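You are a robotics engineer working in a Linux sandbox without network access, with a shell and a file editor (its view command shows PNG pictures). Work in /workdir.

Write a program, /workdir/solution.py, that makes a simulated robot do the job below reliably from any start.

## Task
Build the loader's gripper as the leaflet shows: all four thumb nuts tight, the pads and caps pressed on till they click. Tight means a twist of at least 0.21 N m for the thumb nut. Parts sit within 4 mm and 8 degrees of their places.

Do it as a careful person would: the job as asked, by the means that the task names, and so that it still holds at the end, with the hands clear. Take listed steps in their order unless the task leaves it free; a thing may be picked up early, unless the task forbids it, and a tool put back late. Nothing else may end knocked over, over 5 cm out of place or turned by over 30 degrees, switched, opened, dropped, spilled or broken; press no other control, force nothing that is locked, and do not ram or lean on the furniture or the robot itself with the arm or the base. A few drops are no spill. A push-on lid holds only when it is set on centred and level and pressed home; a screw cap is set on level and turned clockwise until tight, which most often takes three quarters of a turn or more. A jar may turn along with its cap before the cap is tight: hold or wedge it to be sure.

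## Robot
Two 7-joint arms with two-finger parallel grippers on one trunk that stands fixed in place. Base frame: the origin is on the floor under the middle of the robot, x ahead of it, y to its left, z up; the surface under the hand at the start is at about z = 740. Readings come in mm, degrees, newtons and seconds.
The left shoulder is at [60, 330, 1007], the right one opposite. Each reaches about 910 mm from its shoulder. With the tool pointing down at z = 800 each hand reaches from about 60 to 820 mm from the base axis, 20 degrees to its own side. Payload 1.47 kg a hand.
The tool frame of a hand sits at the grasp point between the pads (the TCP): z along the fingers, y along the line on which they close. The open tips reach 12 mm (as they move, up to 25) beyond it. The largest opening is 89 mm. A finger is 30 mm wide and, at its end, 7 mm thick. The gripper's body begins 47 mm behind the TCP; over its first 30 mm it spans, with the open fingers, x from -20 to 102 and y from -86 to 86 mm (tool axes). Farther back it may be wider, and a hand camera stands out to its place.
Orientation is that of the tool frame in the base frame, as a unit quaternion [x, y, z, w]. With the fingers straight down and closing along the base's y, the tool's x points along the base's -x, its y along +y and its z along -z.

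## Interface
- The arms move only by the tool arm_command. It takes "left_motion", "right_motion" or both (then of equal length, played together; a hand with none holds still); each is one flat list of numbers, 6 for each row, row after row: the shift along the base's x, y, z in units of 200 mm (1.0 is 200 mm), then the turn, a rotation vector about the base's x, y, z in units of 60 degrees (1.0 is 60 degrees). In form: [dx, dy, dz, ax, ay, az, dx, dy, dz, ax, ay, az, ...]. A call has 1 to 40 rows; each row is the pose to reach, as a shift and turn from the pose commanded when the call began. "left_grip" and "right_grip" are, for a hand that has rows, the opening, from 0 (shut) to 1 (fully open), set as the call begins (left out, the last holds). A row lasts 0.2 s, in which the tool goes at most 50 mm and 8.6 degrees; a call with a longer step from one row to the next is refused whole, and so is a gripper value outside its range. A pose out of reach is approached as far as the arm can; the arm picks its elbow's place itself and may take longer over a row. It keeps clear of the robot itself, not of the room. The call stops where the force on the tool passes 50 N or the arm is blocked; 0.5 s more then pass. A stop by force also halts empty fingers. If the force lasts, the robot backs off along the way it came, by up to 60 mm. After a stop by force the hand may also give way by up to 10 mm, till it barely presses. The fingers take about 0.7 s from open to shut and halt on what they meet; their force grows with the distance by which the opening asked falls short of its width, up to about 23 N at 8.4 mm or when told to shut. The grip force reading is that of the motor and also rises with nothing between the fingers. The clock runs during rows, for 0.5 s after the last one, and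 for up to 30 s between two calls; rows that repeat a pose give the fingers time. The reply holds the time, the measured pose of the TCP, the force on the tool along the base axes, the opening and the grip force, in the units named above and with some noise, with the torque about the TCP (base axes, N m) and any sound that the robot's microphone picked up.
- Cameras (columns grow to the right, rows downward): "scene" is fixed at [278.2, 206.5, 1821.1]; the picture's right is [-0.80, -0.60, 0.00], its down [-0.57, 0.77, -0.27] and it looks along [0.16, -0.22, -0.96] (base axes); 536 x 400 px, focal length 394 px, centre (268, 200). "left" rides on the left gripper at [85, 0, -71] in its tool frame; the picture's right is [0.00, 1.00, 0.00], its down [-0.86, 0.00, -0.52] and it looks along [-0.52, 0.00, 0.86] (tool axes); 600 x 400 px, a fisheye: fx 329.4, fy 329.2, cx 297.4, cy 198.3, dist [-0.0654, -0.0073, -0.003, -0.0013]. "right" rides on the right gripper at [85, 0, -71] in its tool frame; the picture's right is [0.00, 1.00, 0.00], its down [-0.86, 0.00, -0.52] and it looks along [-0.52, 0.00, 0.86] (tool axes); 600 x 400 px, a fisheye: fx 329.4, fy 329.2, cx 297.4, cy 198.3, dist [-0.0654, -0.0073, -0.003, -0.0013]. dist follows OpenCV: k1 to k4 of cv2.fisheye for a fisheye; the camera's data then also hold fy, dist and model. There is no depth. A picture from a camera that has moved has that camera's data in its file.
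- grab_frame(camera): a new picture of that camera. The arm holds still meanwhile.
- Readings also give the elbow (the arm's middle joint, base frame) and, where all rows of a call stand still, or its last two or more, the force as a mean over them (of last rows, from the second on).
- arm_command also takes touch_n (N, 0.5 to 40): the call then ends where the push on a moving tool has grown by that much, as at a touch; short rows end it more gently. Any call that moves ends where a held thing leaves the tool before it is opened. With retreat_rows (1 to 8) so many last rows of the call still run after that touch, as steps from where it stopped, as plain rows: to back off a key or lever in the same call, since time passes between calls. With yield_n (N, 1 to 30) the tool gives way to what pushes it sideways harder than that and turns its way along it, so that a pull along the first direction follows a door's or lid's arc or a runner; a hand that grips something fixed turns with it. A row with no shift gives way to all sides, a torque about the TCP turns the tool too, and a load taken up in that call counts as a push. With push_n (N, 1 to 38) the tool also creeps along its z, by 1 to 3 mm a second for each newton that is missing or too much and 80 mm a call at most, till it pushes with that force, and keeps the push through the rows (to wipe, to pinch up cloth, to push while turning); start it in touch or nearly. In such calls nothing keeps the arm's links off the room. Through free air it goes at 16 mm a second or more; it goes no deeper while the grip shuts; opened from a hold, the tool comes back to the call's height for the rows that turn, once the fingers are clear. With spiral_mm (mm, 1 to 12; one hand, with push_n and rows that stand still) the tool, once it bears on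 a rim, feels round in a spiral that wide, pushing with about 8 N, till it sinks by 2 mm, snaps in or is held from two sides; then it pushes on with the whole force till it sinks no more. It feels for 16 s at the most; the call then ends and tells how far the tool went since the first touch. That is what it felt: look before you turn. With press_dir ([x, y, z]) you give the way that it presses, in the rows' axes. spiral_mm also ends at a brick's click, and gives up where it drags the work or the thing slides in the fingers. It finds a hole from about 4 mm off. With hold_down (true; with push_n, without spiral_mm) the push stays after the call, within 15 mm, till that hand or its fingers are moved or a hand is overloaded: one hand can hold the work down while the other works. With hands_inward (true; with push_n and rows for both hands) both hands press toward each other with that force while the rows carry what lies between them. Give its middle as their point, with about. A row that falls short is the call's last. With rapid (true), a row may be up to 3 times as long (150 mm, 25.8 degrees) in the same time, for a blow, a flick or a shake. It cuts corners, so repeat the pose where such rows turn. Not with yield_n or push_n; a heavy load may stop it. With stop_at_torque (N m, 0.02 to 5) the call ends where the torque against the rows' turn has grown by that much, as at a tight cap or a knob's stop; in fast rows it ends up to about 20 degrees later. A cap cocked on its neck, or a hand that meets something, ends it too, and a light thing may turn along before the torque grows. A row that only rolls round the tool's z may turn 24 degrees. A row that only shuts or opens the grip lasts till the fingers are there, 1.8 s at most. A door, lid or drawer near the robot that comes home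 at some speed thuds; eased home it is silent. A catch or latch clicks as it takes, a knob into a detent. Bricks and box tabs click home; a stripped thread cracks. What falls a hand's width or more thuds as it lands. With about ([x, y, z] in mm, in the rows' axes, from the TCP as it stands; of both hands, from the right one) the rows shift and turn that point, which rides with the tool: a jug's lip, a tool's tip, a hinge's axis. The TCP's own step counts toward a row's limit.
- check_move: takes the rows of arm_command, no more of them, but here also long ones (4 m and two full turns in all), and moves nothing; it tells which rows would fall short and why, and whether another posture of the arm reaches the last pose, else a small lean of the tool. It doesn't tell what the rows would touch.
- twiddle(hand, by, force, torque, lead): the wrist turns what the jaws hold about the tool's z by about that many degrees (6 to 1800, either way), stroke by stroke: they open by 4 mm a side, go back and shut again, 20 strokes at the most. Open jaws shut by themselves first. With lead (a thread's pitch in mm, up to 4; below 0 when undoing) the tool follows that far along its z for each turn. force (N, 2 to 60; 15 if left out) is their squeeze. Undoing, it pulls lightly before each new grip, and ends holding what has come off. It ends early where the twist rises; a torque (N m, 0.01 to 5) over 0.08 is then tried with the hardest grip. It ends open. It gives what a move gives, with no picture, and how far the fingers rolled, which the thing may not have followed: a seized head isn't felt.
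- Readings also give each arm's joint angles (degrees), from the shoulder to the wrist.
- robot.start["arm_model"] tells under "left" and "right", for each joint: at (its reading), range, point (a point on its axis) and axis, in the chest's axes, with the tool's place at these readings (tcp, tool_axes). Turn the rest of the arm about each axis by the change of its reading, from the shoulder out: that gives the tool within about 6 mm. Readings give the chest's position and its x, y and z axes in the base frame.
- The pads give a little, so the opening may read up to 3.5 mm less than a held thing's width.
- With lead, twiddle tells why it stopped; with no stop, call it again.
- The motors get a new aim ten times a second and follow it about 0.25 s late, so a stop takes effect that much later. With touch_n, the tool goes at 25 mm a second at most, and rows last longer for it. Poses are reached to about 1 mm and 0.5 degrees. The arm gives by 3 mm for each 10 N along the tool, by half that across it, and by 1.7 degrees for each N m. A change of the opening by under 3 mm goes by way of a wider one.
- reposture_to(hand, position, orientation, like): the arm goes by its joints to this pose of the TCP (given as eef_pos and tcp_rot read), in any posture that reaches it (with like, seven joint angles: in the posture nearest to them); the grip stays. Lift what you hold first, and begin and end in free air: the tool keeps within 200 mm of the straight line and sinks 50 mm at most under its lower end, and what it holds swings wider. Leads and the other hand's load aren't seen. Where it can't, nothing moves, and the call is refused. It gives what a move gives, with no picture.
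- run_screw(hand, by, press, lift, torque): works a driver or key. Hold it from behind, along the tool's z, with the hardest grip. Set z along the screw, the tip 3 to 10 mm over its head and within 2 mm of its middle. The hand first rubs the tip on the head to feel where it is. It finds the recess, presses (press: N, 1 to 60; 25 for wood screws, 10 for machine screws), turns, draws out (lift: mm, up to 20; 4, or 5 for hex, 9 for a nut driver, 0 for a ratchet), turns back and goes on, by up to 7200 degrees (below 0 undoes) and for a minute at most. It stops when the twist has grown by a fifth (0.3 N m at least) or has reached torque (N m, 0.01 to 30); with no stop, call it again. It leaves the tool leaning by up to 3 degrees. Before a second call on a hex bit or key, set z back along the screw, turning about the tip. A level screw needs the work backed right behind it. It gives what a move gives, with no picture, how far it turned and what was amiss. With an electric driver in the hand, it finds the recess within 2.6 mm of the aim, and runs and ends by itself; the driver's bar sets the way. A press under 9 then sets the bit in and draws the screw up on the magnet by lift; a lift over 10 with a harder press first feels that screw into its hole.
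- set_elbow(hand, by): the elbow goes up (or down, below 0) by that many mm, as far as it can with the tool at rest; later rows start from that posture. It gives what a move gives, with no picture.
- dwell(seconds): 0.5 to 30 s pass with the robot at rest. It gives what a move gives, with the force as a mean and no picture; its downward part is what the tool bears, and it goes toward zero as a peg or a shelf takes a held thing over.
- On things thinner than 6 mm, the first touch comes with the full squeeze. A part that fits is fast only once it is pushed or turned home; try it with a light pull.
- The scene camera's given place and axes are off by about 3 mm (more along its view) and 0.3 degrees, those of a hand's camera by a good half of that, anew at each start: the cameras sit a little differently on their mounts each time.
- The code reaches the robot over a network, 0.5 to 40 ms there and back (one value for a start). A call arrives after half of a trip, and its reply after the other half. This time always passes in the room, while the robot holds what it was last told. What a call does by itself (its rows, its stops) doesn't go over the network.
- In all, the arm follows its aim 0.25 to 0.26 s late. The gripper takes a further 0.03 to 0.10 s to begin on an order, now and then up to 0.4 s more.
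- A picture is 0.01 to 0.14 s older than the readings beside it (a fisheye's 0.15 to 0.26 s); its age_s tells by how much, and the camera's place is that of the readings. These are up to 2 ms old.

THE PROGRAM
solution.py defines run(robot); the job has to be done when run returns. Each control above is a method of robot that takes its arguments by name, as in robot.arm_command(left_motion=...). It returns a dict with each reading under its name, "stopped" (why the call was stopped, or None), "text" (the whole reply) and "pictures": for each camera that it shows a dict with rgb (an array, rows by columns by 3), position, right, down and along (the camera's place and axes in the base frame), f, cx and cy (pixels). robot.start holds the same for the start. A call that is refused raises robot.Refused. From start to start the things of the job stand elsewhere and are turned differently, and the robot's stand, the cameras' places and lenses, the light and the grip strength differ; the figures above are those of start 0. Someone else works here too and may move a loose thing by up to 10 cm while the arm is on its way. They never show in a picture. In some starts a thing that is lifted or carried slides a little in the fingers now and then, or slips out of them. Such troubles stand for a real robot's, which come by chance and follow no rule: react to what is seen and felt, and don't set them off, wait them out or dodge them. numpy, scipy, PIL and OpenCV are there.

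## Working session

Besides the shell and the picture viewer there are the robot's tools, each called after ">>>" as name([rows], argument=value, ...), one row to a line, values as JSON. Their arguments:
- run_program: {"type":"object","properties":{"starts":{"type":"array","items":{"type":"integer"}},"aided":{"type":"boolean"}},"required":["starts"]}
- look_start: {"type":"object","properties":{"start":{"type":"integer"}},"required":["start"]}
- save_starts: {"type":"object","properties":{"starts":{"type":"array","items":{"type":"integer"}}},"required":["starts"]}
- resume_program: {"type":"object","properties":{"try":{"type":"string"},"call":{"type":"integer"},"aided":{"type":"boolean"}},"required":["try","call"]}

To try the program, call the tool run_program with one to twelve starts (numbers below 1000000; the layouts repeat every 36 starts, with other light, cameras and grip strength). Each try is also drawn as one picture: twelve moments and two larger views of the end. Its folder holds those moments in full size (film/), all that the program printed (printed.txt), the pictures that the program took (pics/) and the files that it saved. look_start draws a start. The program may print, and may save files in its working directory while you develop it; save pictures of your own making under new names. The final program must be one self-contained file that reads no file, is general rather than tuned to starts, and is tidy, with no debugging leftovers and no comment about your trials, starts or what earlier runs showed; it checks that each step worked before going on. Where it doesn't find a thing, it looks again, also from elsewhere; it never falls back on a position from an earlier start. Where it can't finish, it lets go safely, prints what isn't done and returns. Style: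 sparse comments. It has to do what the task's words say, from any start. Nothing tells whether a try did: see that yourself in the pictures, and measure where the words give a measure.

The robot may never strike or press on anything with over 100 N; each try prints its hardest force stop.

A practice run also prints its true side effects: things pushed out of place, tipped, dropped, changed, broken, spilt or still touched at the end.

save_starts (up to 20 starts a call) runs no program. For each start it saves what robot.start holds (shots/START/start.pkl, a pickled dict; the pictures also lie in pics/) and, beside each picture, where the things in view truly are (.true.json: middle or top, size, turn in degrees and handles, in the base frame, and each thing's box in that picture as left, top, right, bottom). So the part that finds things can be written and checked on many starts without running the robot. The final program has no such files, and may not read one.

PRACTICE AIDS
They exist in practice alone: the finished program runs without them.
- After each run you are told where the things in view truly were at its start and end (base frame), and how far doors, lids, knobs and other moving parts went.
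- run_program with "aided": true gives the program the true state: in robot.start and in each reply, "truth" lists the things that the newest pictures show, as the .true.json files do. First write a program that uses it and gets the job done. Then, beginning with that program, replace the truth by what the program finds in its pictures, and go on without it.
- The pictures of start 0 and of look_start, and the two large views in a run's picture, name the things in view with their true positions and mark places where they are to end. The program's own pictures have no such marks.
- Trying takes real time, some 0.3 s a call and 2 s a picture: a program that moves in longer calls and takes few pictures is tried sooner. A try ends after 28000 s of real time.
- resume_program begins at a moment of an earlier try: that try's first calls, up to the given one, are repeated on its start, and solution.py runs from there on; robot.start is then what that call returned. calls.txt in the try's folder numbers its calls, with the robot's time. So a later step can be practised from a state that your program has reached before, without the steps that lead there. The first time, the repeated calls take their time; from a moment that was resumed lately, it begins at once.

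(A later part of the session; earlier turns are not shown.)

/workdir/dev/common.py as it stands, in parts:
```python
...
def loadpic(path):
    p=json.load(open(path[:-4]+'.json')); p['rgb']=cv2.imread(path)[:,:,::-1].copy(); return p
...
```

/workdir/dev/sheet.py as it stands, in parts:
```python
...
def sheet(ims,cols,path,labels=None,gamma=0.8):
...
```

```bash
cd /workdir; cat src/j_grips.py src/g_stray.py
```

```text
# ---------------------------------------------------------------- choosing grips and places

Grip = namedtuple("Grip", "cost hand tool opening hold width")
ATTITUDES = np.array([(DOWN @ turn([0, pitch, 0]) @ turn([roll, 0, 0]))[2]
                      for pitch in range(-30, 61, 5) for roll in range(-45, 46, 15)])


def gripping(x, y, yaw, pitch, tips, width):
    """The tool pose that pinches at (x, y) with the fingers' lowest corner at height `tips`."""
    aside = np.clip(0.4 * pitch, -9, 9)
    z = tips + (15 - abs(aside)) * abs(np.sin(np.radians(pitch)))
    return aimed(x, y, z, yaw, pitch) @ pose([aside, 0, -tip_reach(width)])


@lru_cache(None)
def hand_corners(width):
    return corners_of(hand_solids(width) + hand_solids(width + 12) + [CAMERA_BODY])


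def resting(part, hold, width):
    """The attitude in which a part held so is best set down: its cost, and up in the tool's frame and the fall that remains."""
    axis = hold[:3, 2] * (-1 if part.kit.reversible and hold[2, 2] > 0 else 1)
    ups = np.vstack([ATTITUDES, axis]) if axis[2] < -0.45 else ATTITUDES
    low = (apply(hold, corners_of(part.solids)) @ ups.T).min(0)
    fall = np.maximum(low - (hand_corners(round(width)) @ ups.T).min(0) + 1, 0)
    cosine = ups @ axis
    tilt = np.degrees(np.arccos(np.clip(np.abs(cosine) if part.kit.reversible else cosine, -1, 1)))
    centre, risk = middle(part.solids[:1]), tilt / part.kit.steady
    excess = np.maximum(ups @ apply(hold, centre) - low + fall - np.hypot(part.kit.width / 2, centre[2]), 0)
    cost = np.where(risk <= 1, (4 + 2 * excess * risk) * risk, 14 + np.abs(tilt - 90) / 8) + fall * np.maximum(1, fall / 5)
    best = cost.argmin()
    return cost[best], ups[best], low[best] - fall[best]


def pinches(part):
    """Where the jaws can lie on a part: the point between them and their axis, in its frame, and the width."""
    body, up = part.solids[0], part.T[2, :3]
    height, z = body.z1 - body.z0, (body.z0 + body.z1) / 2
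    if body.round_as:
        yaws = np.arange(0, 180, 15) if abs(up[2]) > 0.7 else heading(up) + np.array([90])
        ways = [((0, 0, z), turn([0, 0, yaw])[0] * [1, -1, 1], 2 * body.round_as[2]) for yaw in yaws]
        return ways + [(middle(part.solids), UP, 2 * middle(part.solids)[2])]
    ways = [((x, y, z), axis, width) for x, y, yaw in part.kit.grips[::2]
            for axis, width in ((turn([0, 0, yaw])[:, 1], part.kit.width), (UP, height))]
    return ways + [((0, 0, z), np.array([1.0, 0, 0]), np.ptp(body.outline[:, 0]))] * (part.kind == "toggle link")


def awkward_grips(part):
    """Tilted grips on a part in any pose, as (cost of the grip itself, tool, hold, width), cheapest first."""
    body, found = part.solids[0], []
    grid = np.mgrid[-24:25, 0:1, -30:31].reshape(3, -1).T.astype(float)
    for point, axis, width in pinches(part):
        point, axis = apply(part.T, point), part.T[:3, :3] @ axis
        slope, level = np.degrees(np.arcsin(np.clip(axis[2], -1, 1))), unit(axis * [1, 1, 0])
        for roll in {0, -5, 5, -12, 12, -20, 20, round(np.clip(slope, -22, 22)), round(np.clip(slope, -40, 40))} - {-2, -1, 1, 2}:
            if abs(slope - roll) > 50 or abs(slope) > 80:
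                continue
            y = level * np.cos(np.radians(roll)) + UP * np.sin(np.radians(roll))
            z = unit(UP - y[2] * y)
            frame = pose(point, np.c_[np.cross(y, z), y, z])
            settled = inverse(frame) @ moved(part.T, np.r_[0, 0, 0, turning(axis, y)], point)
            side = np.array([0, width / 2 - (0.3 if body.round_as else 2.5), 0])
            solids = part.solids if body.round_as else [body]
            patch = grid[np.maximum(*(distances(grid + s * side, [(solids, settled)], 1) for s in SIDES)) < 0]
            if not len(patch):
                continue
            top = patch[np.abs(patch[:, 0]) <= np.abs(patch[:, 0]).min() + 4, 2].max()
            bottom = max(apply(settled, body.corners)[:, 2].min() + 1.8, top - 18)
            for slide, yaw, pitch, tips in product((0, -6, 6), (0, 180), (-30, -15, 0, 8, 15, 22, 30, 37, 45, 60),
                                                   np.linspace(min(bottom, top - 4), top - 4, 4)):
                back = inverse(gripping(slide, 0, yaw, pitch, tips, width))
                held = apply(back, patch)
                bite = np.minimum(tip_reach(width) - held[:, 2], 15 - np.abs(held[:, 0])).max()
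                if bite > 3:
                    bite -= width / 2 * abs(np.sin(np.radians(slope - roll)))
                    cost = resting(part, back @ settled, width)[0] + 20 / np.clip(bite, 2, 12) + abs(slide) / 8
                    cost += abs(slope - roll) / 4 + abs(roll) / 10 + abs(pitch) / 12
                    found.append((cost, frame @ inverse(back), back @ settled, width))
    return sorted(found, key=lambda grip: grip[0])


class Planner(Mover):
    def __init__(self, robot):
        super().__init__(robot)
        self.failed = []

    def cost(self, hand, T, opening, things, lean=0.0):
        """How awkward it is to bring the open fingers down to this pose; inf if they can't get there."""
        if hand.slack(T) < 3 - 4.5 * lean or hand.side * T[1, 3] < -240 or apart(T[:3, 3], self.other(hand).home[:3, 3]) < 200:
            return np.inf
        M, X = hand.leaned(T, 3), hand_skin(round(opening))
        P = apply(M, X)
        if P[:, 2].min() < TABLE + 0.5 or gap(P, things, 2) < 0.4 or gap(P[X[:, 2] < -20], self.bench.upright(), 16) < 16:
            return np.inf
        room = min(gap(P + upward(M) * h, things, 8) for h in (7, 20, 35))
        q = self.posture(hand, [M, hand.leaned(shifted(T, 60 * upward(T)))], 8) if room > 1.2 else None
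        if q is None:
            return np.inf
        failures = sum(np.linalg.norm(F[:3, 3] - T[:3, 3]) < 10 and angle_between(F, T) < 25 for F in self.failed)
        strain = max(0, abs(q[6]) - 120) / 60 + max(0, 20 - q[5]) / 4 + max(0, 30 - hand.slack(M)) / 15 + abs(q[2]) / 10
        return 24 / room - 3 + 4 * angle_between(M, T) + strain + 12 * failures

    def opened(self, hand, T, width, things, lean=0.0):
        """The cost of coming down to this pose with the best opening for a thing that wide, and that opening."""
        openings = [min(width + 2 * spare, 88) for spare in (8, 5, 3)]
        return min((self.cost(hand, T, opening, things, lean) + 16 / max(opening - width, 1), opening) for opening in openings)

    def grips(self, hand, part, lean=0.0):
        """The ways in which this hand can take an upright part from straight above."""
        kit, things, found = part.kit, self.bench.things(part), []
        for x, y, yaw in kit.grips if tilt_of(part.T) < 1 else ():
            G = gripping(x, y, yaw, 0, kit.tips, kit.width)
            cost, opening = self.opened(hand, part.T @ G, kit.width, things, lean)
            if cost < np.inf:
                cost += apart((x, y), kit.grips[0]) / 12 - hand.side * part.T[1, 3] / 300
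                found.append(Grip(cost, hand, part.T @ G, opening, inverse(G), kit.width))
        return found

    def rescue(self, part):
        """The best grip of any kind that takes the part from where it lies to the table, or None."""
        things, outline = self.bench.things(), apply(part.T, skin(part.solids, 2))
        best = Grip(np.inf, *[None] * 5)
        for cost, T, hold, width in awkward_grips(part):
            if cost + 1 > min(best.cost, 45):
                break
            P = apply(inverse(T), outline)
            between = P[(np.abs(P[:, 0]) < 17) & (P[:, 2] < tip_reach(width) + 2), 1]
            span = max(width, 2 * np.abs(between).max(initial=0))
            for hand in self.hands if span < 84 else ():
                more, opening = self.opened(hand, T, span, things)
                if cost + more < best.cost:
                    best = Grip(cost + more, hand, T, opening, hold, width)
        return best if best.hand else None

    def seating(self, hand, part, hold, seat):
        """The best of the part's equal poses in a seat, for a hand that holds it so: cost and pose."""
        things, opening = self.bench.things(part), part.kit.width + 8
        poses = [seat @ flat(0, 0, 0, yaw) for yaw in range(0, 360, part.kit.period or 15)]
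        return min(((self.cost(hand, S @ inverse(hold), opening, things, 3), S) for S in poses), key=lambda c: c[0])

    def finishers(self, part, seat):
        """The hands and holds with which the part can well be put into its seat, and their costs."""
        kit, ways = part.kit, []
        for hand in self.hands:
            holds = [inverse(gripping(x, y, yaw, 0, kit.tips, kit.width)) for x, y, yaw in kit.grips]
            costs = [self.seating(hand, part, hold, seat)[0] for hold in (holds if kit.period else holds[:1])]
            stretched = part.kind == "thumb nut" and hand.slack(seat @ inverse(holds[0])) < 6
            ways += [(cost + 40 * stretched, hand, hold) for cost, hold in zip(np.resize(costs, len(holds)), holds) if cost < np.inf]
        least = min((cost for cost, _, _ in ways), default=0)
        return [(cost - least, hand, hold) for cost, hand, hold in ways if cost < least + 30]

    def clearing(self, hand, finishers):
        """Where and how this hand can set its load down, so that a finisher can take it from there."""
        part, bench = hand.load, self.bench
        things, (_, up, low) = bench.things(part), resting(part, hand.hold, hand.width)
        attitude = pose([0, 0, -low], turn(turning(DOWN @ up, UP)) @ DOWN) @ hand.hold
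        attitude = shifted(attitude, -apply(attitude, middle(part.solids)) * [1, 1, 0])
        outline, upright = apply(attitude, skin(part.solids, 10)), tilt_of(attitude) < 2
        size, spots = np.hypot(*outline[:, :2].T).max(), []
        for X, Y in product(range(-440, 441, 40), range(-220, 141, 30)):
            p = apply(bench.base, [X, Y, 4])
            room = gap(np.array([p, p + 26 * UP]), things, size + (60 if upright else 120)) - size
            reach = min(hand.slack(aimed(*p, 0)), max([h.slack(aimed(*p, 0)) for _, h, _ in finishers], default=99))
            if room > 15 - 0.7 * size and reach > 0 and bench.on_table(p, 40 if upright else 85):
                spots.append((apart(p, hand.aim[:3, 3]) / 150 + abs(X) / 300 - room / 10 - min(reach, 60) / 30, X, Y))
        best = np.inf, None
        for rank, (_, X, Y) in enumerate(sorted(spots)[:60]):
            for yaw in range(0, 360, 30):
                place = bench.base @ flat(X, Y, 0, yaw)
                P, S = apply(place, outline), place @ attitude
                if gap(P, things, 20) < 20 or not bench.on_table(P, 20).all():
                    continue
                T = S @ inverse(hand.hold)
                cost = self.cost(hand, T, hand.width + 12, things) + rank / 10 + angle_between(T, hand.aim) / 90
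                if cost < best[0] and upright and finishers:
                    cost += 20 * all(self.cost(h, S @ inverse(hold), part.kit.width + 16, things) > 4 for _, h, hold in finishers)
                if cost < best[0]:
                    best = cost, S
            if best[0] < 3 + rank / 5:
                break
        if best[1] is None:
            raise Trouble(f"there is no free place for the {part.kind}")
        return best[1]

    def ease(self, part, T):
        """How well a part at this pose lies for gripping."""
        P, yaw = apply(T, skin(part.solids)), heading(T[:, 0]) + part.kit.grips[0][2]
        room = gap(P + 3 * UP, self.bench.things(part), 40) + min(gap(P, self.bench.upright(), 110), 110)
        reach = max(hand.slack(aimed(*P.mean(0), yaw, pitch)) for hand in self.hands for pitch in (-35, 0, 35))
        return room + 2 * min(reach, 25)

    def strokes(self, part):
        """Pushes that would slide and swing the part over free table: the place and way, and gain and pose at each length."""
        things, X, ease = self.bench.things(part), skin(part.solids, 3), self.ease(part, part.T)
        P, centre = apply(part.T, X), middle(part.solids[:1])
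        gyration = np.mean(np.sum((X - centre) ** 2, axis=1)) / 2
        lines = [(0, 0)] + [(s * share, s) for s in SIDES for share in ((0, 0.45, 0.8) if part.kit.period else (0,))]
        for way, (share, side) in product(range(0, 360, 15), lines):
            d, T, stages = turn([0, 0, way])[:, 0], part.T, []
            aside = np.cross(P - apply(T, centre), d)[:, 2]
            line = P[np.abs(aside - share * np.abs(aside).max()) < 3]
            contact = line[(line @ d).argmin()] if len(line) else P[0] + 4 * d
            for far in range(10, 161, 10):
                at = contact + d * (far - 10)
                glancing = share and gap((at - 4 * d)[None], [(part.solids, T)]) < 2.6
                lever = at - apply(T, centre)
                T = moved(T, np.r_[10 * d, 0, 0, np.degrees(10 * np.cross(lever, d)[2] / (gyration + lever @ lever)) * bool(share)], at)
                Q = apply(T, X[::3])
                if glancing or gap(Q + 2 * UP, things, 3) < 0.5 or not self.bench.on_table(Q, 20).all():
                    break
                stages.append((self.ease(part, T) - ease - far / 10 - 10 * (far < 20) - 5 * bool(side and not share), far, T))
            if stages:
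                yield contact, d, side, stages

    def stances(self, part, contact, d, side):
        """Poses of the shut fingers a little behind a point of contact, with their inner edge on it, and that gap."""
        heights = apply(part.T, corners_of(part.solids))[:, 2]
        for pitch, yaw, tips in product((0, 15, 30, 45), (90, 270, 0, 180, 45, 135, 225, 315),
                                        np.arange(heights.min() + 2.5, heights.max() - 3, 5)[:3]):
            T = gripping(*contact[:2], heading(d) + yaw, pitch, tips, 0)
            F = apply(T, hand_skin(0))
            F = F[F[:, 2] < heights.max()]
            aside = np.cross(F[F[:, 2] < tips + 7] - contact, d)[:, 2]
            shift = np.cross(UP, d) * np.interp(side, (-1, 1), (aside.max(), aside.min()))
            backs = np.arange(-10, 60, 2.0)
            touching = distances((F + shift - backs[:, None, None] * d).reshape(-1, 3), [part.thing()], 1).reshape(len(backs), -1).min(1) < 0
            for spare in (5, 14) if touching.any() else ():
                yield shifted(T, shift - d * (backs[touching].max() + spare)), spare

    def shove(self, part):
        """A stroke of the shut fingers that takes the part to a better place: hand, first pose, shift, the part's end pose."""
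        things, best, found = self.bench.things(part), -15, None
        for contact, d, side, stages in sorted(self.strokes(part), key=lambda stroke: -max(s[0] for s in stroke[3])):
            if max(gain for gain, _, _ in stages) < best + 3:
                break
            for (T, spare), hand in product(self.stances(part, contact, d, side), self.hands):
                if max(gain for gain, _, _ in stages) < best + 3:
                    break
                if self.cost(hand, T, 0, things + [part.thing()]) < 12:
                    for gain, far, end in stages:
                        if self.cost(hand, shifted(T, d * (far + spare)), 0, things) >= 12:
                            break
                        if gain > best + 1:
                            best, found = gain, (hand, T, d * (far + spare), end)
        if found:  #DEV
            note('shove', best, heading(found[2]), np.linalg.norm(found[2]), 180 - tilt_of(found[1]), found[3][:2, 3], wrap(heading(found[3][:, 0]) - heading(part.T[:, 0])))  #DEV
        return found


# ---------------------------------------------------------------- finding a part that has fallen

GREY = ("slide rail", "air cylinder", "finger lever", "thumb nut")
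YELLOW = ("flanged bush", "spacer sleeve")


def balanced(view, bare):
    colours = log_colours(view) - view.table
    bare = bare & (np.abs(colours[..., :2]).max(2) < 0.06)
    return colours - np.median(colours[bare], axis=0) if bare.mean() > 0.02 else colours


class Clue:
    """What a picture tells of a stray part: for each pixel from 1 (it shows there) to -1 (it does not)."""

    def __init__(self, view, bench, kind):
        self.view, things = view, bench.things()
        self.points, which = view.trace(things + view.covers)
        self.depth = np.linalg.norm(self.points - view.eye, axis=2)
        family = next((f for f in (GREY, YELLOW) if kind in f), (kind,))
        similar = [SHAPES[k] for k in family] + [LEAFLET] + [FIXTURE] * (kind in GREY)
        alike = np.isin(which, [i for i, (solids, _) in enumerate(things) if any(solids is s for s in similar)])
        table = (which < 0) & bench.on_table(self.points, 6)
        alike = grown(alike | ((which < 0) & ~table), 3)
        colours = balanced(view, table)
        own = colour_masks(colours)[kind]
        self.sign = np.where(own, np.float32(~alike), -1.0).astype(np.float32)
        for old in bench.pictures:
            if kind in GREY and old.name == view.name and np.linalg.norm(old.eye - view.eye) < 8:
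                before, window = old.sample(balanced(old, table), old.project(self.points))[..., 2], np.ones((3, 3))
                lighter, darker = colours[..., 2] - cv2.dilate(before, window), cv2.erode(before, window) - colours[..., 2]
                change, open_ = darker if kind == "thumb nut" else lighter, own & alike & (which >= 0)
                strong = max(0.15, 0.55 * cv2.medianBlur(change * open_, 5).max()) if kind == "thumb nut" else 0.15
                self.sign[open_] = np.select([change > strong, np.maximum(lighter, darker) > 0.1], [1, 0.1], -0.25)[open_]
        pixels = np.dstack(np.meshgrid(np.arange(which.shape[1]), np.arange(which.shape[0])))
        self.sign[grown(which >= len(things), 5) | ~view.inside(pixels)] = 0

    def at(self, X):
        """The sign for each point in space, and whether the picture can show that point."""
        uv = self.view.project(X)
        shown = self.view.inside(uv)
        u, v = np.rint(uv * shown[:, None]).astype(int).T
        shown &= np.linalg.norm(X - self.view.eye, axis=1) < self.depth[v, u] + 1
        return self.sign[v, u] * shown, shown

    def spots(self, area):
        """Places behind the patches that could be the part, with their size against that area."""
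        patches = cv2.morphologyEx(np.uint8(self.sign > 0.5), cv2.MORPH_OPEN, np.ones((3, 3), np.uint8))
        count, labels = cv2.connectedComponents(cv2.dilate(patches, np.ones((5, 5), np.uint8)))
        for label in range(1, count):
            patch = (labels == label) & (patches > 0)
            size = np.sum((self.depth[patch] / self.view.focal[0]) ** 2) / area
            if size > 0.15:
                yield np.median(self.points[patch], axis=0), size


def suspects(clues, kind):
    """Places where these pictures suggest a stray part of this kind, the likeliest first."""
    solids = SHAPES[kind]
    a, b, c = np.sort(np.ptp(solids[0].corners, axis=0))
    spots = [(p, min(size, 1)) for clue in clues for p, size in clue.spots(0.5 * (a + b) * c)]
    places, near = [], 25 + 0.25 * c
    while spots:
        weight, p = max(((sum(w for q, w in spots if apart(p, q) < near), p) for p, _ in spots), key=lambda s: s[0])
        group = [(q, w) for q, w in spots if apart(p, q) < near]
        spots = [(q, w) for q, w in spots if apart(p, q) >= near]
        p = np.average([q for q, _ in group], axis=0, weights=[w for _, w in group])
        watching = sum(clue.at((p + 12 * UP)[None])[1][0] for clue in clues)
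        places.append((weight / (watching + 1), p))
    return [p for weight, p in sorted(places, key=lambda s: -s[0]) if weight > 0.12]


def likely_poses(clues, bench, kind, spot):
    """Poses in which the part fills the space where the pictures agree on it."""
    solids, random = SHAPES[kind], np.random.default_rng(0)
    centre, size = middle(solids), np.ptp(corners_of(solids), axis=0)
    half, step = 45 + 0.6 * size.max(), 1.2 + size.max() / 120
    low, high = np.r_[spot[:2] - half, TABLE - 3], np.r_[spot[:2] + half, spot[2] + 45 + 0.3 * size.max()]
    grid = np.stack(np.meshgrid(*(np.arange(a, b, step) for a, b in zip(low, high)), indexing="ij"), -1)
    X = grid.reshape(-1, 3)
    signs = np.array([clue.at(X)[0] for clue in clues])
    yes, no = np.maximum(signs, 0).sum(0), np.maximum(-signs, 0).sum(0)
    field = (yes - 2 * no) / (yes + 2 * no + 1)
    field[X[:, 2] < TABLE - 1] = -1
    live = np.flatnonzero(field > -0.3)
    field[live[distances(X[live], bench.things(), 1) < -1]] = -1
    seeds = X[field > 0.5 * max(field.max(), 0.2)]
    if len(seeds) < 20:
        return []
    field = gaussian_filter(field.reshape(grid.shape[:3]), 0.7)
    cloud = centre + random.uniform(-0.5, 0.5, (20000, 3)) * (size + 12)
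    depth = distances(cloud, [(solids, np.eye(4))], 10)
    inner, outer = cloud[(depth < -0.5) & (depth > -4)][:160] - centre, cloud[(depth > 2) & (depth < 6)][:160] - centre

    def scores(R, p):
        def values(points):
            cells = np.rint((points @ R.transpose(0, 2, 1) + (p - low)[:, None]) / step).astype(int)
            return field[tuple(np.clip(cells, 0, np.array(field.shape) - 1).transpose(2, 0, 1))]
        return values(inner).mean(1) - 0.5 * np.maximum(values(outer), 0).mean(1)

    R, p = Rotation.random(30000, random).as_matrix(), random.choice(seeds, 30000)
    score = scores(R, p)
    for keep, shift, spin in ((1000, 4, 10), (500, 2, 5), (300, 1, 2)):
        best = np.argsort(-score)[:keep]
        R, p, score = R[best], p[best], score[best]
        for _ in range(20):
            turns = random.normal(0, spin, (keep, 3)) * np.minimum(1, 60 / np.roll([size, np.roll(size, 1)], 1, 1).max(0))
            R2, p2 = R @ Rotation.from_rotvec(turns, degrees=True).as_matrix(), p + random.normal(0, shift, (keep, 3))
            new = scores(R2, p2)
            better = new > score
            R[better], p[better], score[better] = R2[better], p2[better], new[better]
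    note('likely', kind, float(score.max()))  #DEV
    return distinct(kind, [pose(p[i], R[i]) @ pose(-centre) for i in np.argsort(-score) if score[i] > 0.1], 40)


def standing_poses(bench, kind, spot):
    """Poses in which a round part stands on what lies about the spot, where its colour may not tell it from that."""
    relief, X = Relief(bench.things(), 0), skin(SHAPES[kind])
    poses = [flat(spot[0] + x, spot[1] + y, TABLE) for x, y in product(range(-18, 19, 6), repeat=2)]
    return [] if KIT[kind].period else [raised(T, relief.lift(apply(T, X), 0)) for T in poses]


def distinct(kind, poses, most):
    kept = []
    for T in poses:
        if len(kept) < most and not any(same_place(kind, T, M, 2) for M in kept):
            kept.append(T)
    return kept


def same_place(kind, A, B, within):
    """Whether the part takes up the same space in both poses."""
    solids = SHAPES[kind]
    return distances(apply(A, corners_of(solids)), [(solids, B)]).max() < within


def pose_of(clues, bench, kind, spot):
    """The pose of a stray part of this kind near the spot, or None."""
    solids, kit, things = SHAPES[kind], KIT[kind], bench.things()
    views = sorted((clue.view for clue in clues if clue.at((spot + 12 * UP)[None])[1][0]), key=lambda v: np.linalg.norm(v.eye - spot))[:7]
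    long = np.eye(3)[np.ptp(solids[0].corners, axis=0).argmax()]
    ways = [long * angle for angle in range(0, 360, 45)] if kit.period else [(0, 0, 0), (180, 0, 0)]

    def ranked(starts, others, reaches):
        return sorted((fit(views, solids, T, (5, 5, 5, 15, 15, 15), others, reaches) for T in starts), key=merit, reverse=True)

    hits = ranked(likely_poses(clues, bench, kind, spot) + standing_poses(bench, kind, spot), (), (12, 7, 3))
    for _ in range(2):
        starts = [flipped(solids, T, way) for T in distinct(kind, [hit.T for hit in hits], 2 if kit.period else 6) for way in ways]
        hits = ranked(starts + [flipped(solids, T, (0, 0, 180)) for T in starts if kit.period == 360], things, (9, 5, 3, 2, 1.5))
    note('pose', kind, apply(hits[0].T, middle(solids)), tilt_of(hits[0].T), hits[0].support, hits[0].count, [(round(tilt_of(h.T)), round(merit(h))) for h in hits[:8]]) if hits else 0  #DEV
    if not hits or hits[0].support < 0.52 or hits[0].count < 60:
        return None
    if any(p.kind == kind and same_place(kind, hits[0].T, p.T, 4) for p in bench.loose + bench.fitted):
        return None
    return flipped(solids, hits[0].T) if kit.reversible and hits[0].T[2, 2] < 0 else hits[0].T
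```

```bash
cd /workdir; ls runs/032_start11244 | head; cat runs/032_start11244/printed.txt; wc -l runs/032_start11244/calls.txt; head -5 runs/032_start11244/calls.txt | cut -c1-250; nproc; ls dev
```

```text
calls.txt
film
film.png
pics
printed.txt
solution.py
Trying again: the toggle link isn't seen in its seat.
Trying again: the cover plate slipped out.
Trying again: the thumb nut slipped out.
Stopped: the thumb nut can't be fitted: the thumb nut slipped out.
Not fitted: thumb nut, port cap, port cap, jaw pad, jaw pad
1089 runs/032_start11244/calls.txt
1 2.6 s reposture_to
2 6.3 s reposture_to
3 7.6 s reposture_to
4 9.2 s reposture_to
5 9.7 s grab_frame
2
base0.py
build.sh
caltest.py
caltest2.py
cam.py
common.py
crop.py
devlog.py
digest.sh
droptest.py
dry.py
e1.py
e2.py
e3.py
edit.py
end31.py
endcheck.py
fitdims.py
fitround.py
fix0.pkl
fn.sh
inject.py
kin.py
layouts
lint.py
list.py
mc.py
mc14.py
push.py
resume.sh
seats.py
sheet.py
sheetdt.py
slides.py
t.py
t2.py
tails.py
x1.py
x2.py
x3.py
x4.py
x5.py
```

```bash
cd /workdir; awk '{printf "%s:%d:%s ", $1,$2,substr($4,1,3); if (NR%20==0) print ""}' runs/032_start11244/calls.txt | sed -n '18,36p' | sed 's/:arm/a/g; s/:rep/r/g; s/:gra/G/g; s/:twi/T/g'; ls runs/032_start11244/pics | sed -n '1,6p'; cat runs/032_start11244/pics/$(ls runs/032_start11244/pics | grep json | sed -n 100p) | cut -c1-600; cat dev/sheet.py; cat dev/common.py; cat dev/end31.py
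```

```text
341:955G 342:957r 343:958G 344:961r 345:961G 346:964r 347:964G 348:971a 349:974r 350:975a 351:977a 352:978a 353:979a 354:982r 355:983G 356:985r 357:986G 358:988r 359:989G 360:991r 
361:992G 362:999a 363:1002r 364:1003a 365:1005a 366:1006a 367:1007a 368:1011r 369:1011G 370:1013r 371:1014G 372:1016r 373:1017G 374:1019r 375:1020G 376:1026a 377:1028r 378:1029a 379:1031a 380:1032a 
381:1033a 382:1035r 383:1035G 384:1038r 385:1038G 386:1041r 387:1041G 388:1043r 389:1044G 390:1051a 391:1054r 392:1055G 393:1055a 394:1058a 395:1059a 396:1059G 397:1061a 398:1062r 399:1065a 400:1071a 
401:1072a 402:1073a 403:1074a 404:1078r 405:1079G 406:1081r 407:1081G 408:1084r 409:1084G 410:1087r 411:1087G 412:1094a 413:1097r 414:1098a 415:1099a 416:1100a 417:1101a 418:1105r 419:1105G 420:1107r 
421:1108G 422:1110r 423:1111G 424:1113r 425:1114G 426:1120a 427:1122r 428:1123a 429:1125a 430:1126a 431:1127a 432:1129r 433:1129G 434:1132r 435:1132G 436:1135r 437:1135G 438:1137r 439:1138G 440:1144a 
441:1147r 442:1148a 443:1150a 444:1150a 445:1152a 446:1155r 447:1155G 448:1157r 449:1158G 450:1161r 451:1161G 452:1164r 453:1164G 454:1170a 455:1174r 456:1174G 457:1175a 458:1177a 459:1179a 460:1179G 
461:1180a 462:1183r 463:1186a 464:1191a 465:1193a 466:1194a 467:1195a 468:1196r 469:1197G 470:1199r 471:1200G 472:1202r 473:1203G 474:1205r 475:1206G 476:1213a 477:1217r 478:1220r 479:1221G 480:1222a 
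481:1224a 482:1225a 483:1226G 484:1227a 485:1230a 486:1236a 487:1237G 488:1239a 489:1248a 490:1250a 491:1258a 492:1260a 493:1261a 494:1262a 495:1263a 496:1264a 497:1265r 498:1266G 499:1268r 500:1269G 
501:1272r 502:1272G 503:1275r 504:1275G 505:1282a 506:1287r 507:1288G 508:1289a 509:1291a 510:1292a 511:1292G 512:1294a 513:1298r 514:1300a 515:1304a 516:1304G 517:1308a 518:1309a 519:1310a 520:1311a 
521:1312a 522:1314r 523:1314G 524:1317r 525:1317G 526:1320r 527:1320G 528:1323r 529:1323G 530:1330a 531:1334r 532:1335G 533:1335a 534:1338a 535:1339a 536:1340G 537:1341a 538:1343r 539:1346a 540:1347a 
541:1348a 542:1349a 543:1353r 544:1353G 545:1356r 546:1356G 547:1359r 548:1359G 549:1362r 550:1362G 551:1370r 552:1371G 553:1374r 554:1375G 555:1378r 556:1378G 557:1395a 558:1399r 559:1401r 560:1401G 
561:1402a 562:1404a 563:1406a 564:1407a 565:1410a 566:1411a 567:1414a 568:1415a 569:1416a 570:1417a 571:1419r 572:1421r 573:1421G 574:1425r 575:1426G 576:1427a 577:1428r 578:1429G 579:1430a 580:1432a 
581:1434a 582:1434G 583:1435a 584:1437r 585:1440a 586:1445a 587:1445G 588:1447a 589:1456a 590:1458a 591:1458a 592:1460a 593:1460a 594:1464r 595:1465G 596:1467r 597:1468G 598:1470r 599:1471G 600:1473r 
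601:1474G 602:1481a 603:1486r 604:1486G 605:1487a 606:1489a 607:1490a 608:1491G 609:1492a 610:1495r 611:1497a 612:1501a 613:1561T 614:1628T 615:1629a 616:1630a 617:1632r 618:1633G 619:1635r 620:1636G 
621:1638r 622:1639G 623:1641r 624:1642G 625:1650a 626:1655r 627:1656a 628:1656G 629:1657a 630:1660a 631:1661a 632:1661G 633:1663a 634:1665a 635:1666a 636:1668a 637:1669a 638:1670a 639:1672a 640:1673r 
641:1674G 642:1675a 643:1678a 644:1679a 645:1679G 646:1681a 647:1683r 648:1684a 649:1686a 650:1687r 651:1688G 652:1691r 653:1692G 654:1694r 655:1695G 656:1697r 657:1698G 658:1701r 659:1701G 660:1704r 
661:1704G 662:1712r 663:1712G 664:1715r 665:1716G 666:1719r 667:1719G 668:1729a 669:1732r 670:1733G 671:1734a 672:1736a 673:1737a 674:1739a 675:1740a 676:1741a 677:1744a 678:1744a 679:1746a 680:1746a 
681:1747a 682:1749r 683:1750G 684:1753r 685:1754G 686:1756r 687:1757G 688:1760r 689:1760G 690:1764r 691:1764G 692:1772a 693:1775r 694:1776G 695:1777a 696:1779a 697:1780a 698:1782a 699:1782a 700:1783a 
701:1787a 702:1787a 703:1789a 704:1790a 705:1791a 706:1793r 707:1793G 708:1797r 709:1797G 710:1800r 711:1800G 712:1803r 713:1804G 714:1807r 715:1808G 716:1816a 717:1819r 718:1820G 719:1821a 720:1823a 
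000_left.json
000_left.png
000_right.json
000_right.png
000_scene.json
000_scene.png
{"position": [364.7, 7.0, 838.2], "right": [0.9999, -0.0092, 0.0002], "down": [-0.008, -0.8542, 0.52], "along": [-0.0046, -0.52, -0.8542], "f": 329.4, "cx": 297.4, "cy": 198.3, "fy": 329.2, "dist": [-0.0654, -0.0073, -0.003, -0.0013], "model": "fisheye", "age_s": 0.166}
import numpy as np, cv2
def sheet(ims,cols,path,labels=None,gamma=0.8):
    ims=[np.ascontiguousarray((255*(i/255.)**gamma).astype(np.uint8)) for i in ims]
    H=max(i.shape[0] for i in ims);W=max(i.shape[1] for i in ims)
    ims=[cv2.copyMakeBorder(i,0,H-i.shape[0],0,W-i.shape[1],0) for i in ims]
    if labels:
        for i,l in zip(ims,labels): cv2.putText(i,str(l),(4,14),0,0.5,(255,255,0),1,cv2.LINE_AA)
    while len(ims)%cols: ims.append(ims[0]*0)
    cv2.imwrite(path,np.vstack([np.hstack(ims[r:r+cols]) for r in range(0,len(ims),cols)])[:,:,::-1])
import pickle,sys,json,glob,os
for _f in sorted(glob.glob('/workdir/src/[a-z]_*.py')): exec(compile(open(_f).read(),_f,'exec'))
from sheet import sheet
def load(s): return pickle.load(open(f'/workdir/shots/{s}/start.pkl','rb'))
def loadpic(path):
    p=json.load(open(path[:-4]+'.json')); p['rgb']=cv2.imread(path)[:,:,::-1].copy(); return p
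def truthpose(t):
    c=t['centre']; n=t['name']; T=flat(c[0],c[1],TABLE,t['yaw'])
    if n=='slide rail': T=T@flat(0,0,0,90)
    if n=='air cylinder': T=T@flat(-21,0)
    if n=='finger lever': T=T@flat(-59.5,0)
    return T
def truths(s,cam=None):
    seen={}
    for f in glob.glob(f'/workdir/shots/{s}/pics/*{cam or ""}.true.json'):
        for t in json.load(open(f))['things']:
            if cam is None or 'box' in t: seen[(t['name'],tuple(t['centre']))]=t
    return list(seen.values())
def draw(v,things,s=2,box=None,col=(0,255,0)):
    im=cv2.resize(v.rgb,None,fx=s,fy=s,interpolation=cv2.INTER_CUBIC); A=[]
    for solids,T in things:
        P,t=v.edges(solids,T); uv=v.project(apply(T,P)); A.append(uv)
        for p in (uv+0.5)*s-0.5: cv2.circle(im,(int(p[0]*16),int(p[1]*16)),10,col,-1,cv2.LINE_AA,4)
    if box:
        uv=np.vstack(A); a=np.maximum(((uv.min(0)-box)*s).astype(int),0); b=((uv.max(0)+box)*s).astype(int); im=im[a[1]:b[1],a[0]:b[0]]
    return im

QUIET=[True]
def note(*a):
    if not QUIET[0]: print(*[np.round(x,2).tolist() if isinstance(x,np.ndarray) else (round(x,2) if isinstance(x,float) else x) for x in a])
def show(*a): pass
def checkpoint(*a): pass
def log_call(*a): pass
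def log_view(*a): pass
def views_of(d):
    out=[]
    for c in ('left','right','scene'):
        v=View(d['pictures'][c],np.zeros(6)); v.name=c; v.table=table_colour(v)
        if c!='scene': v.covers=[(hand_solids(88.5),v.given@inverse(CAMERA))]
        out.append(v)
    return out
import re,ast
def run_views(run):
    """call number -> View, plus the log lines"""
    d=sorted(glob.glob(f'/workdir/runs/{run}*'))[0]; lines=open(d+'/log.txt').read().split('\n')
    pics=[f for f in sorted(glob.glob(d+'/pics/*.png'),key=lambda f:int(os.path.basename(f).split('_')[0])) if not os.path.basename(f).startswith('000')]
    fix={}; out={}; w={'l':88.5,'r':88.5}; k=0
    for l in lines:
        if l.startswith('calibrated'):
            x=np.array(ast.literal_eval(l[l.index('['):l.index(']')+1])); fix={'left':x[3:9],'right':x[9:15]}
    for l in lines:
        m=re.match(r'\s+#(\d+) t=\S+ (\w) .* w ([\d.]+) ',l)
        if m: w[m[2]]=float(m[3])
        m=re.match(r'\s+#(\d+) look (\w+)',l)
        if m:
            out[int(m[1])]=(pics[k],m[2],w[m[2][0]]); k+=1
    class Lazy(dict):
        def __missing__(s,n):
            f,name,op=out[n]; v=View(loadpic(f),fix.get(name,np.zeros(6))); v.name=name; v.n=n; v.tool=v.given@inverse(CAMERA); v.covers=[(hand_solids(op),v.tool)]
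            v.table=table_colour(View(loadpic(d+f'/pics/000_{name}.png'),np.zeros(6))); s[n]=v; return v
    V=Lazy(); V.all=sorted(out); V.dir=d
    return V,lines
import sys
from common import *
def last_views(d,n=4):
    pics=sorted(glob.glob(d+'/pics/*.png'),key=lambda f:int(os.path.basename(f).split('_')[0])); out=[]
    for f in pics[-n:]:
        name=f[:-4].split('_')[-1]; v=View(loadpic(f),np.zeros(6)); v.name=name; v.tool=v.given@inverse(CAMERA); v.covers=[(hand_solids(88.5),v.tool)]
        v.table=table_colour(View(loadpic(d+f'/pics/000_{name}.png'),np.zeros(6))); out.append(v)
    return out,pics
if __name__=='__main__':
  for d in sorted(glob.glob('/workdir/runs/'+sys.argv[1]+'*')):
    start=int(d.split('start')[1]); base=pickle.load(open(f'layouts/{start%36}.pkl','rb'))['base']
    V,pics=last_views(d); first=[]
    for f in [f for f in pics if not os.path.basename(f).startswith('000')][:8]:
        name=f[:-4].split('_')[-1]; v=View(loadpic(f),np.zeros(6)); v.name=name; v.tool=v.given@inverse(CAMERA); v.covers=[(hand_solids(88.5),v.tool)]; first.append(v)
    base,fix,sup=calibrate(first,base)
    for v in V: v.correct(fix[v.name])
    P={'cyl':('air cylinder',flat(STUD_X,0,PLATE)),'cover':('cover plate',flat(-14,0,72))}
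    for s in SIDES:
        L=flat(0,s*POST_Y,42,-s*LEVER_YAW)
        P.update({f'lever{s}':('finger lever',L),f'stud{s}':('thumb nut',flat(STUD_X,s*STUD_Y,44)),f'post{s}':('thumb nut',flat(0,s*POST_Y,82)),f'cap{s}':('port cap',flat(STUD_X+s*22,0,PLATE+32)),f'pad{s}':('jaw pad',L@flat(PAD_X,0,12))})
    line=[]
    for k,(kind,T) in sorted(P.items()):
        if kind in('air cylinder','cover plate','finger lever'): continue
        others=[(FIXTURE,base)]+[(SHAPES[a],base@b) for j,(a,b) in P.items() if j!=k]
        hit=max((fit(V,SHAPES[kind],raised(base@T,h),(.7,.7,1,0,0,0),others) for h in (0,3,6)),key=merit); sh=hit.T[:3,3]-(base@T)[:3,3]
        line.append(f'{k} {np.hypot(*sh[:2]):.1f}/{sh[2]:+.1f}/{hit.support:.2f}')
    print(start,f'cal {sup:.2f}',' | '.join(line),flush=True)
```

```bash
cd /workdir/dev; cat > y1.py <<'E'
import sys
from common import *
d='/workdir/runs/'+sys.argv[1]
calls=[l.split() for l in open(d+'/calls.txt')]
G=[int(c[0]) for c in calls if c[3].startswith('grab')]
pics=[f for f in sorted(glob.glob(d+'/pics/*.png'),key=lambda f:int(os.path.basename(f).split('_')[0])) if not os.path.basename(f).startswith('000')]
P=dict(zip(G,pics))
if __name__=='__main__':
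    ns=[int(x) for x in sys.argv[4:]]
    sc=float(sys.argv[3])
    sheet([cv2.resize(loadpic(P[n])['rgb'],None,fx=sc,fy=sc,interpolation=cv2.INTER_AREA) for n in ns],int(sys.argv[2]),'/workdir/v/y.png',[f'{n} {P[n][-9:-4]}' for n in ns])
E
awk '{printf "%s:%d:%s ", $1,$2,substr($4,1,3); if (NR%20==0) print ""}' ../runs/032_start11244/calls.txt | sed -n '10,17p' | sed 's/:arm/a/g; s/:rep/r/g; s/:gra/G/g; s/:twi/T/g'
```

```text
181:630r 182:631G 183:634r 184:634G 185:637a 186:639r 187:641r 188:642G 189:643a 190:645a 191:646a 192:646G 193:647a 194:649a 195:656a 196:656G 197:658a 198:665a 199:667a 200:667a 
201:669a 202:670a 203:671r 204:672G 205:675r 206:675G 207:678r 208:678G 209:681r 210:681G 211:685a 212:689r 213:689G 214:690a 215:692a 216:694a 217:695G 218:696a 219:697r 220:699a 
221:700a 222:702a 223:703a 224:704a 225:705a 226:706a 227:709r 228:710G 229:710a 230:713a 231:714a 232:714G 233:715a 234:719r 235:721a 236:724a 237:725G 238:727a 239:746a 240:748a 
241:750a 242:759a 243:760a 244:761a 245:762a 246:763a 247:766r 248:766G 249:769r 250:769G 251:772r 252:772G 253:775r 254:776G 255:782r 256:783G 257:785r 258:786G 259:788r 260:789G 
261:791r 262:792G 263:801r 264:801G 265:804r 266:805G 267:808r 268:808G 269:820r 270:820G 271:823r 272:823G 273:826r 274:826G 275:829r 276:829G 277:836a 278:842r 279:842a 280:844a 
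281:845a 282:846a 283:848r 284:848G 285:851r 286:851G 287:854r 288:854G 289:857r 290:857G 291:865a 292:866r 293:867a 294:869a 295:869a 296:871a 297:873r 298:873G 299:876r 300:876G 
301:879r 302:879G 303:882r 304:882G 305:890a 306:891r 307:892a 308:893a 309:894a 310:895a 311:897r 312:898G 313:900r 314:901G 315:903r 316:904G 317:906r 318:907G 319:915a 320:919r 
321:922r 322:922G 323:923a 324:925a 325:926a 326:928a 327:932r 328:936a 329:936a 330:940a 331:941a 332:942a 333:942a 334:943a 335:944a 336:946r 337:947G 338:950r 339:951G 340:954r 
```

```bash
cd /workdir/dev; OMP_NUM_THREADS=1 python3 y1.py 032_start11244 4 0.66 204 206 208 210 213 217 228 232 237 248 250 252 254 256 258 260
```

```text
(no output)
```

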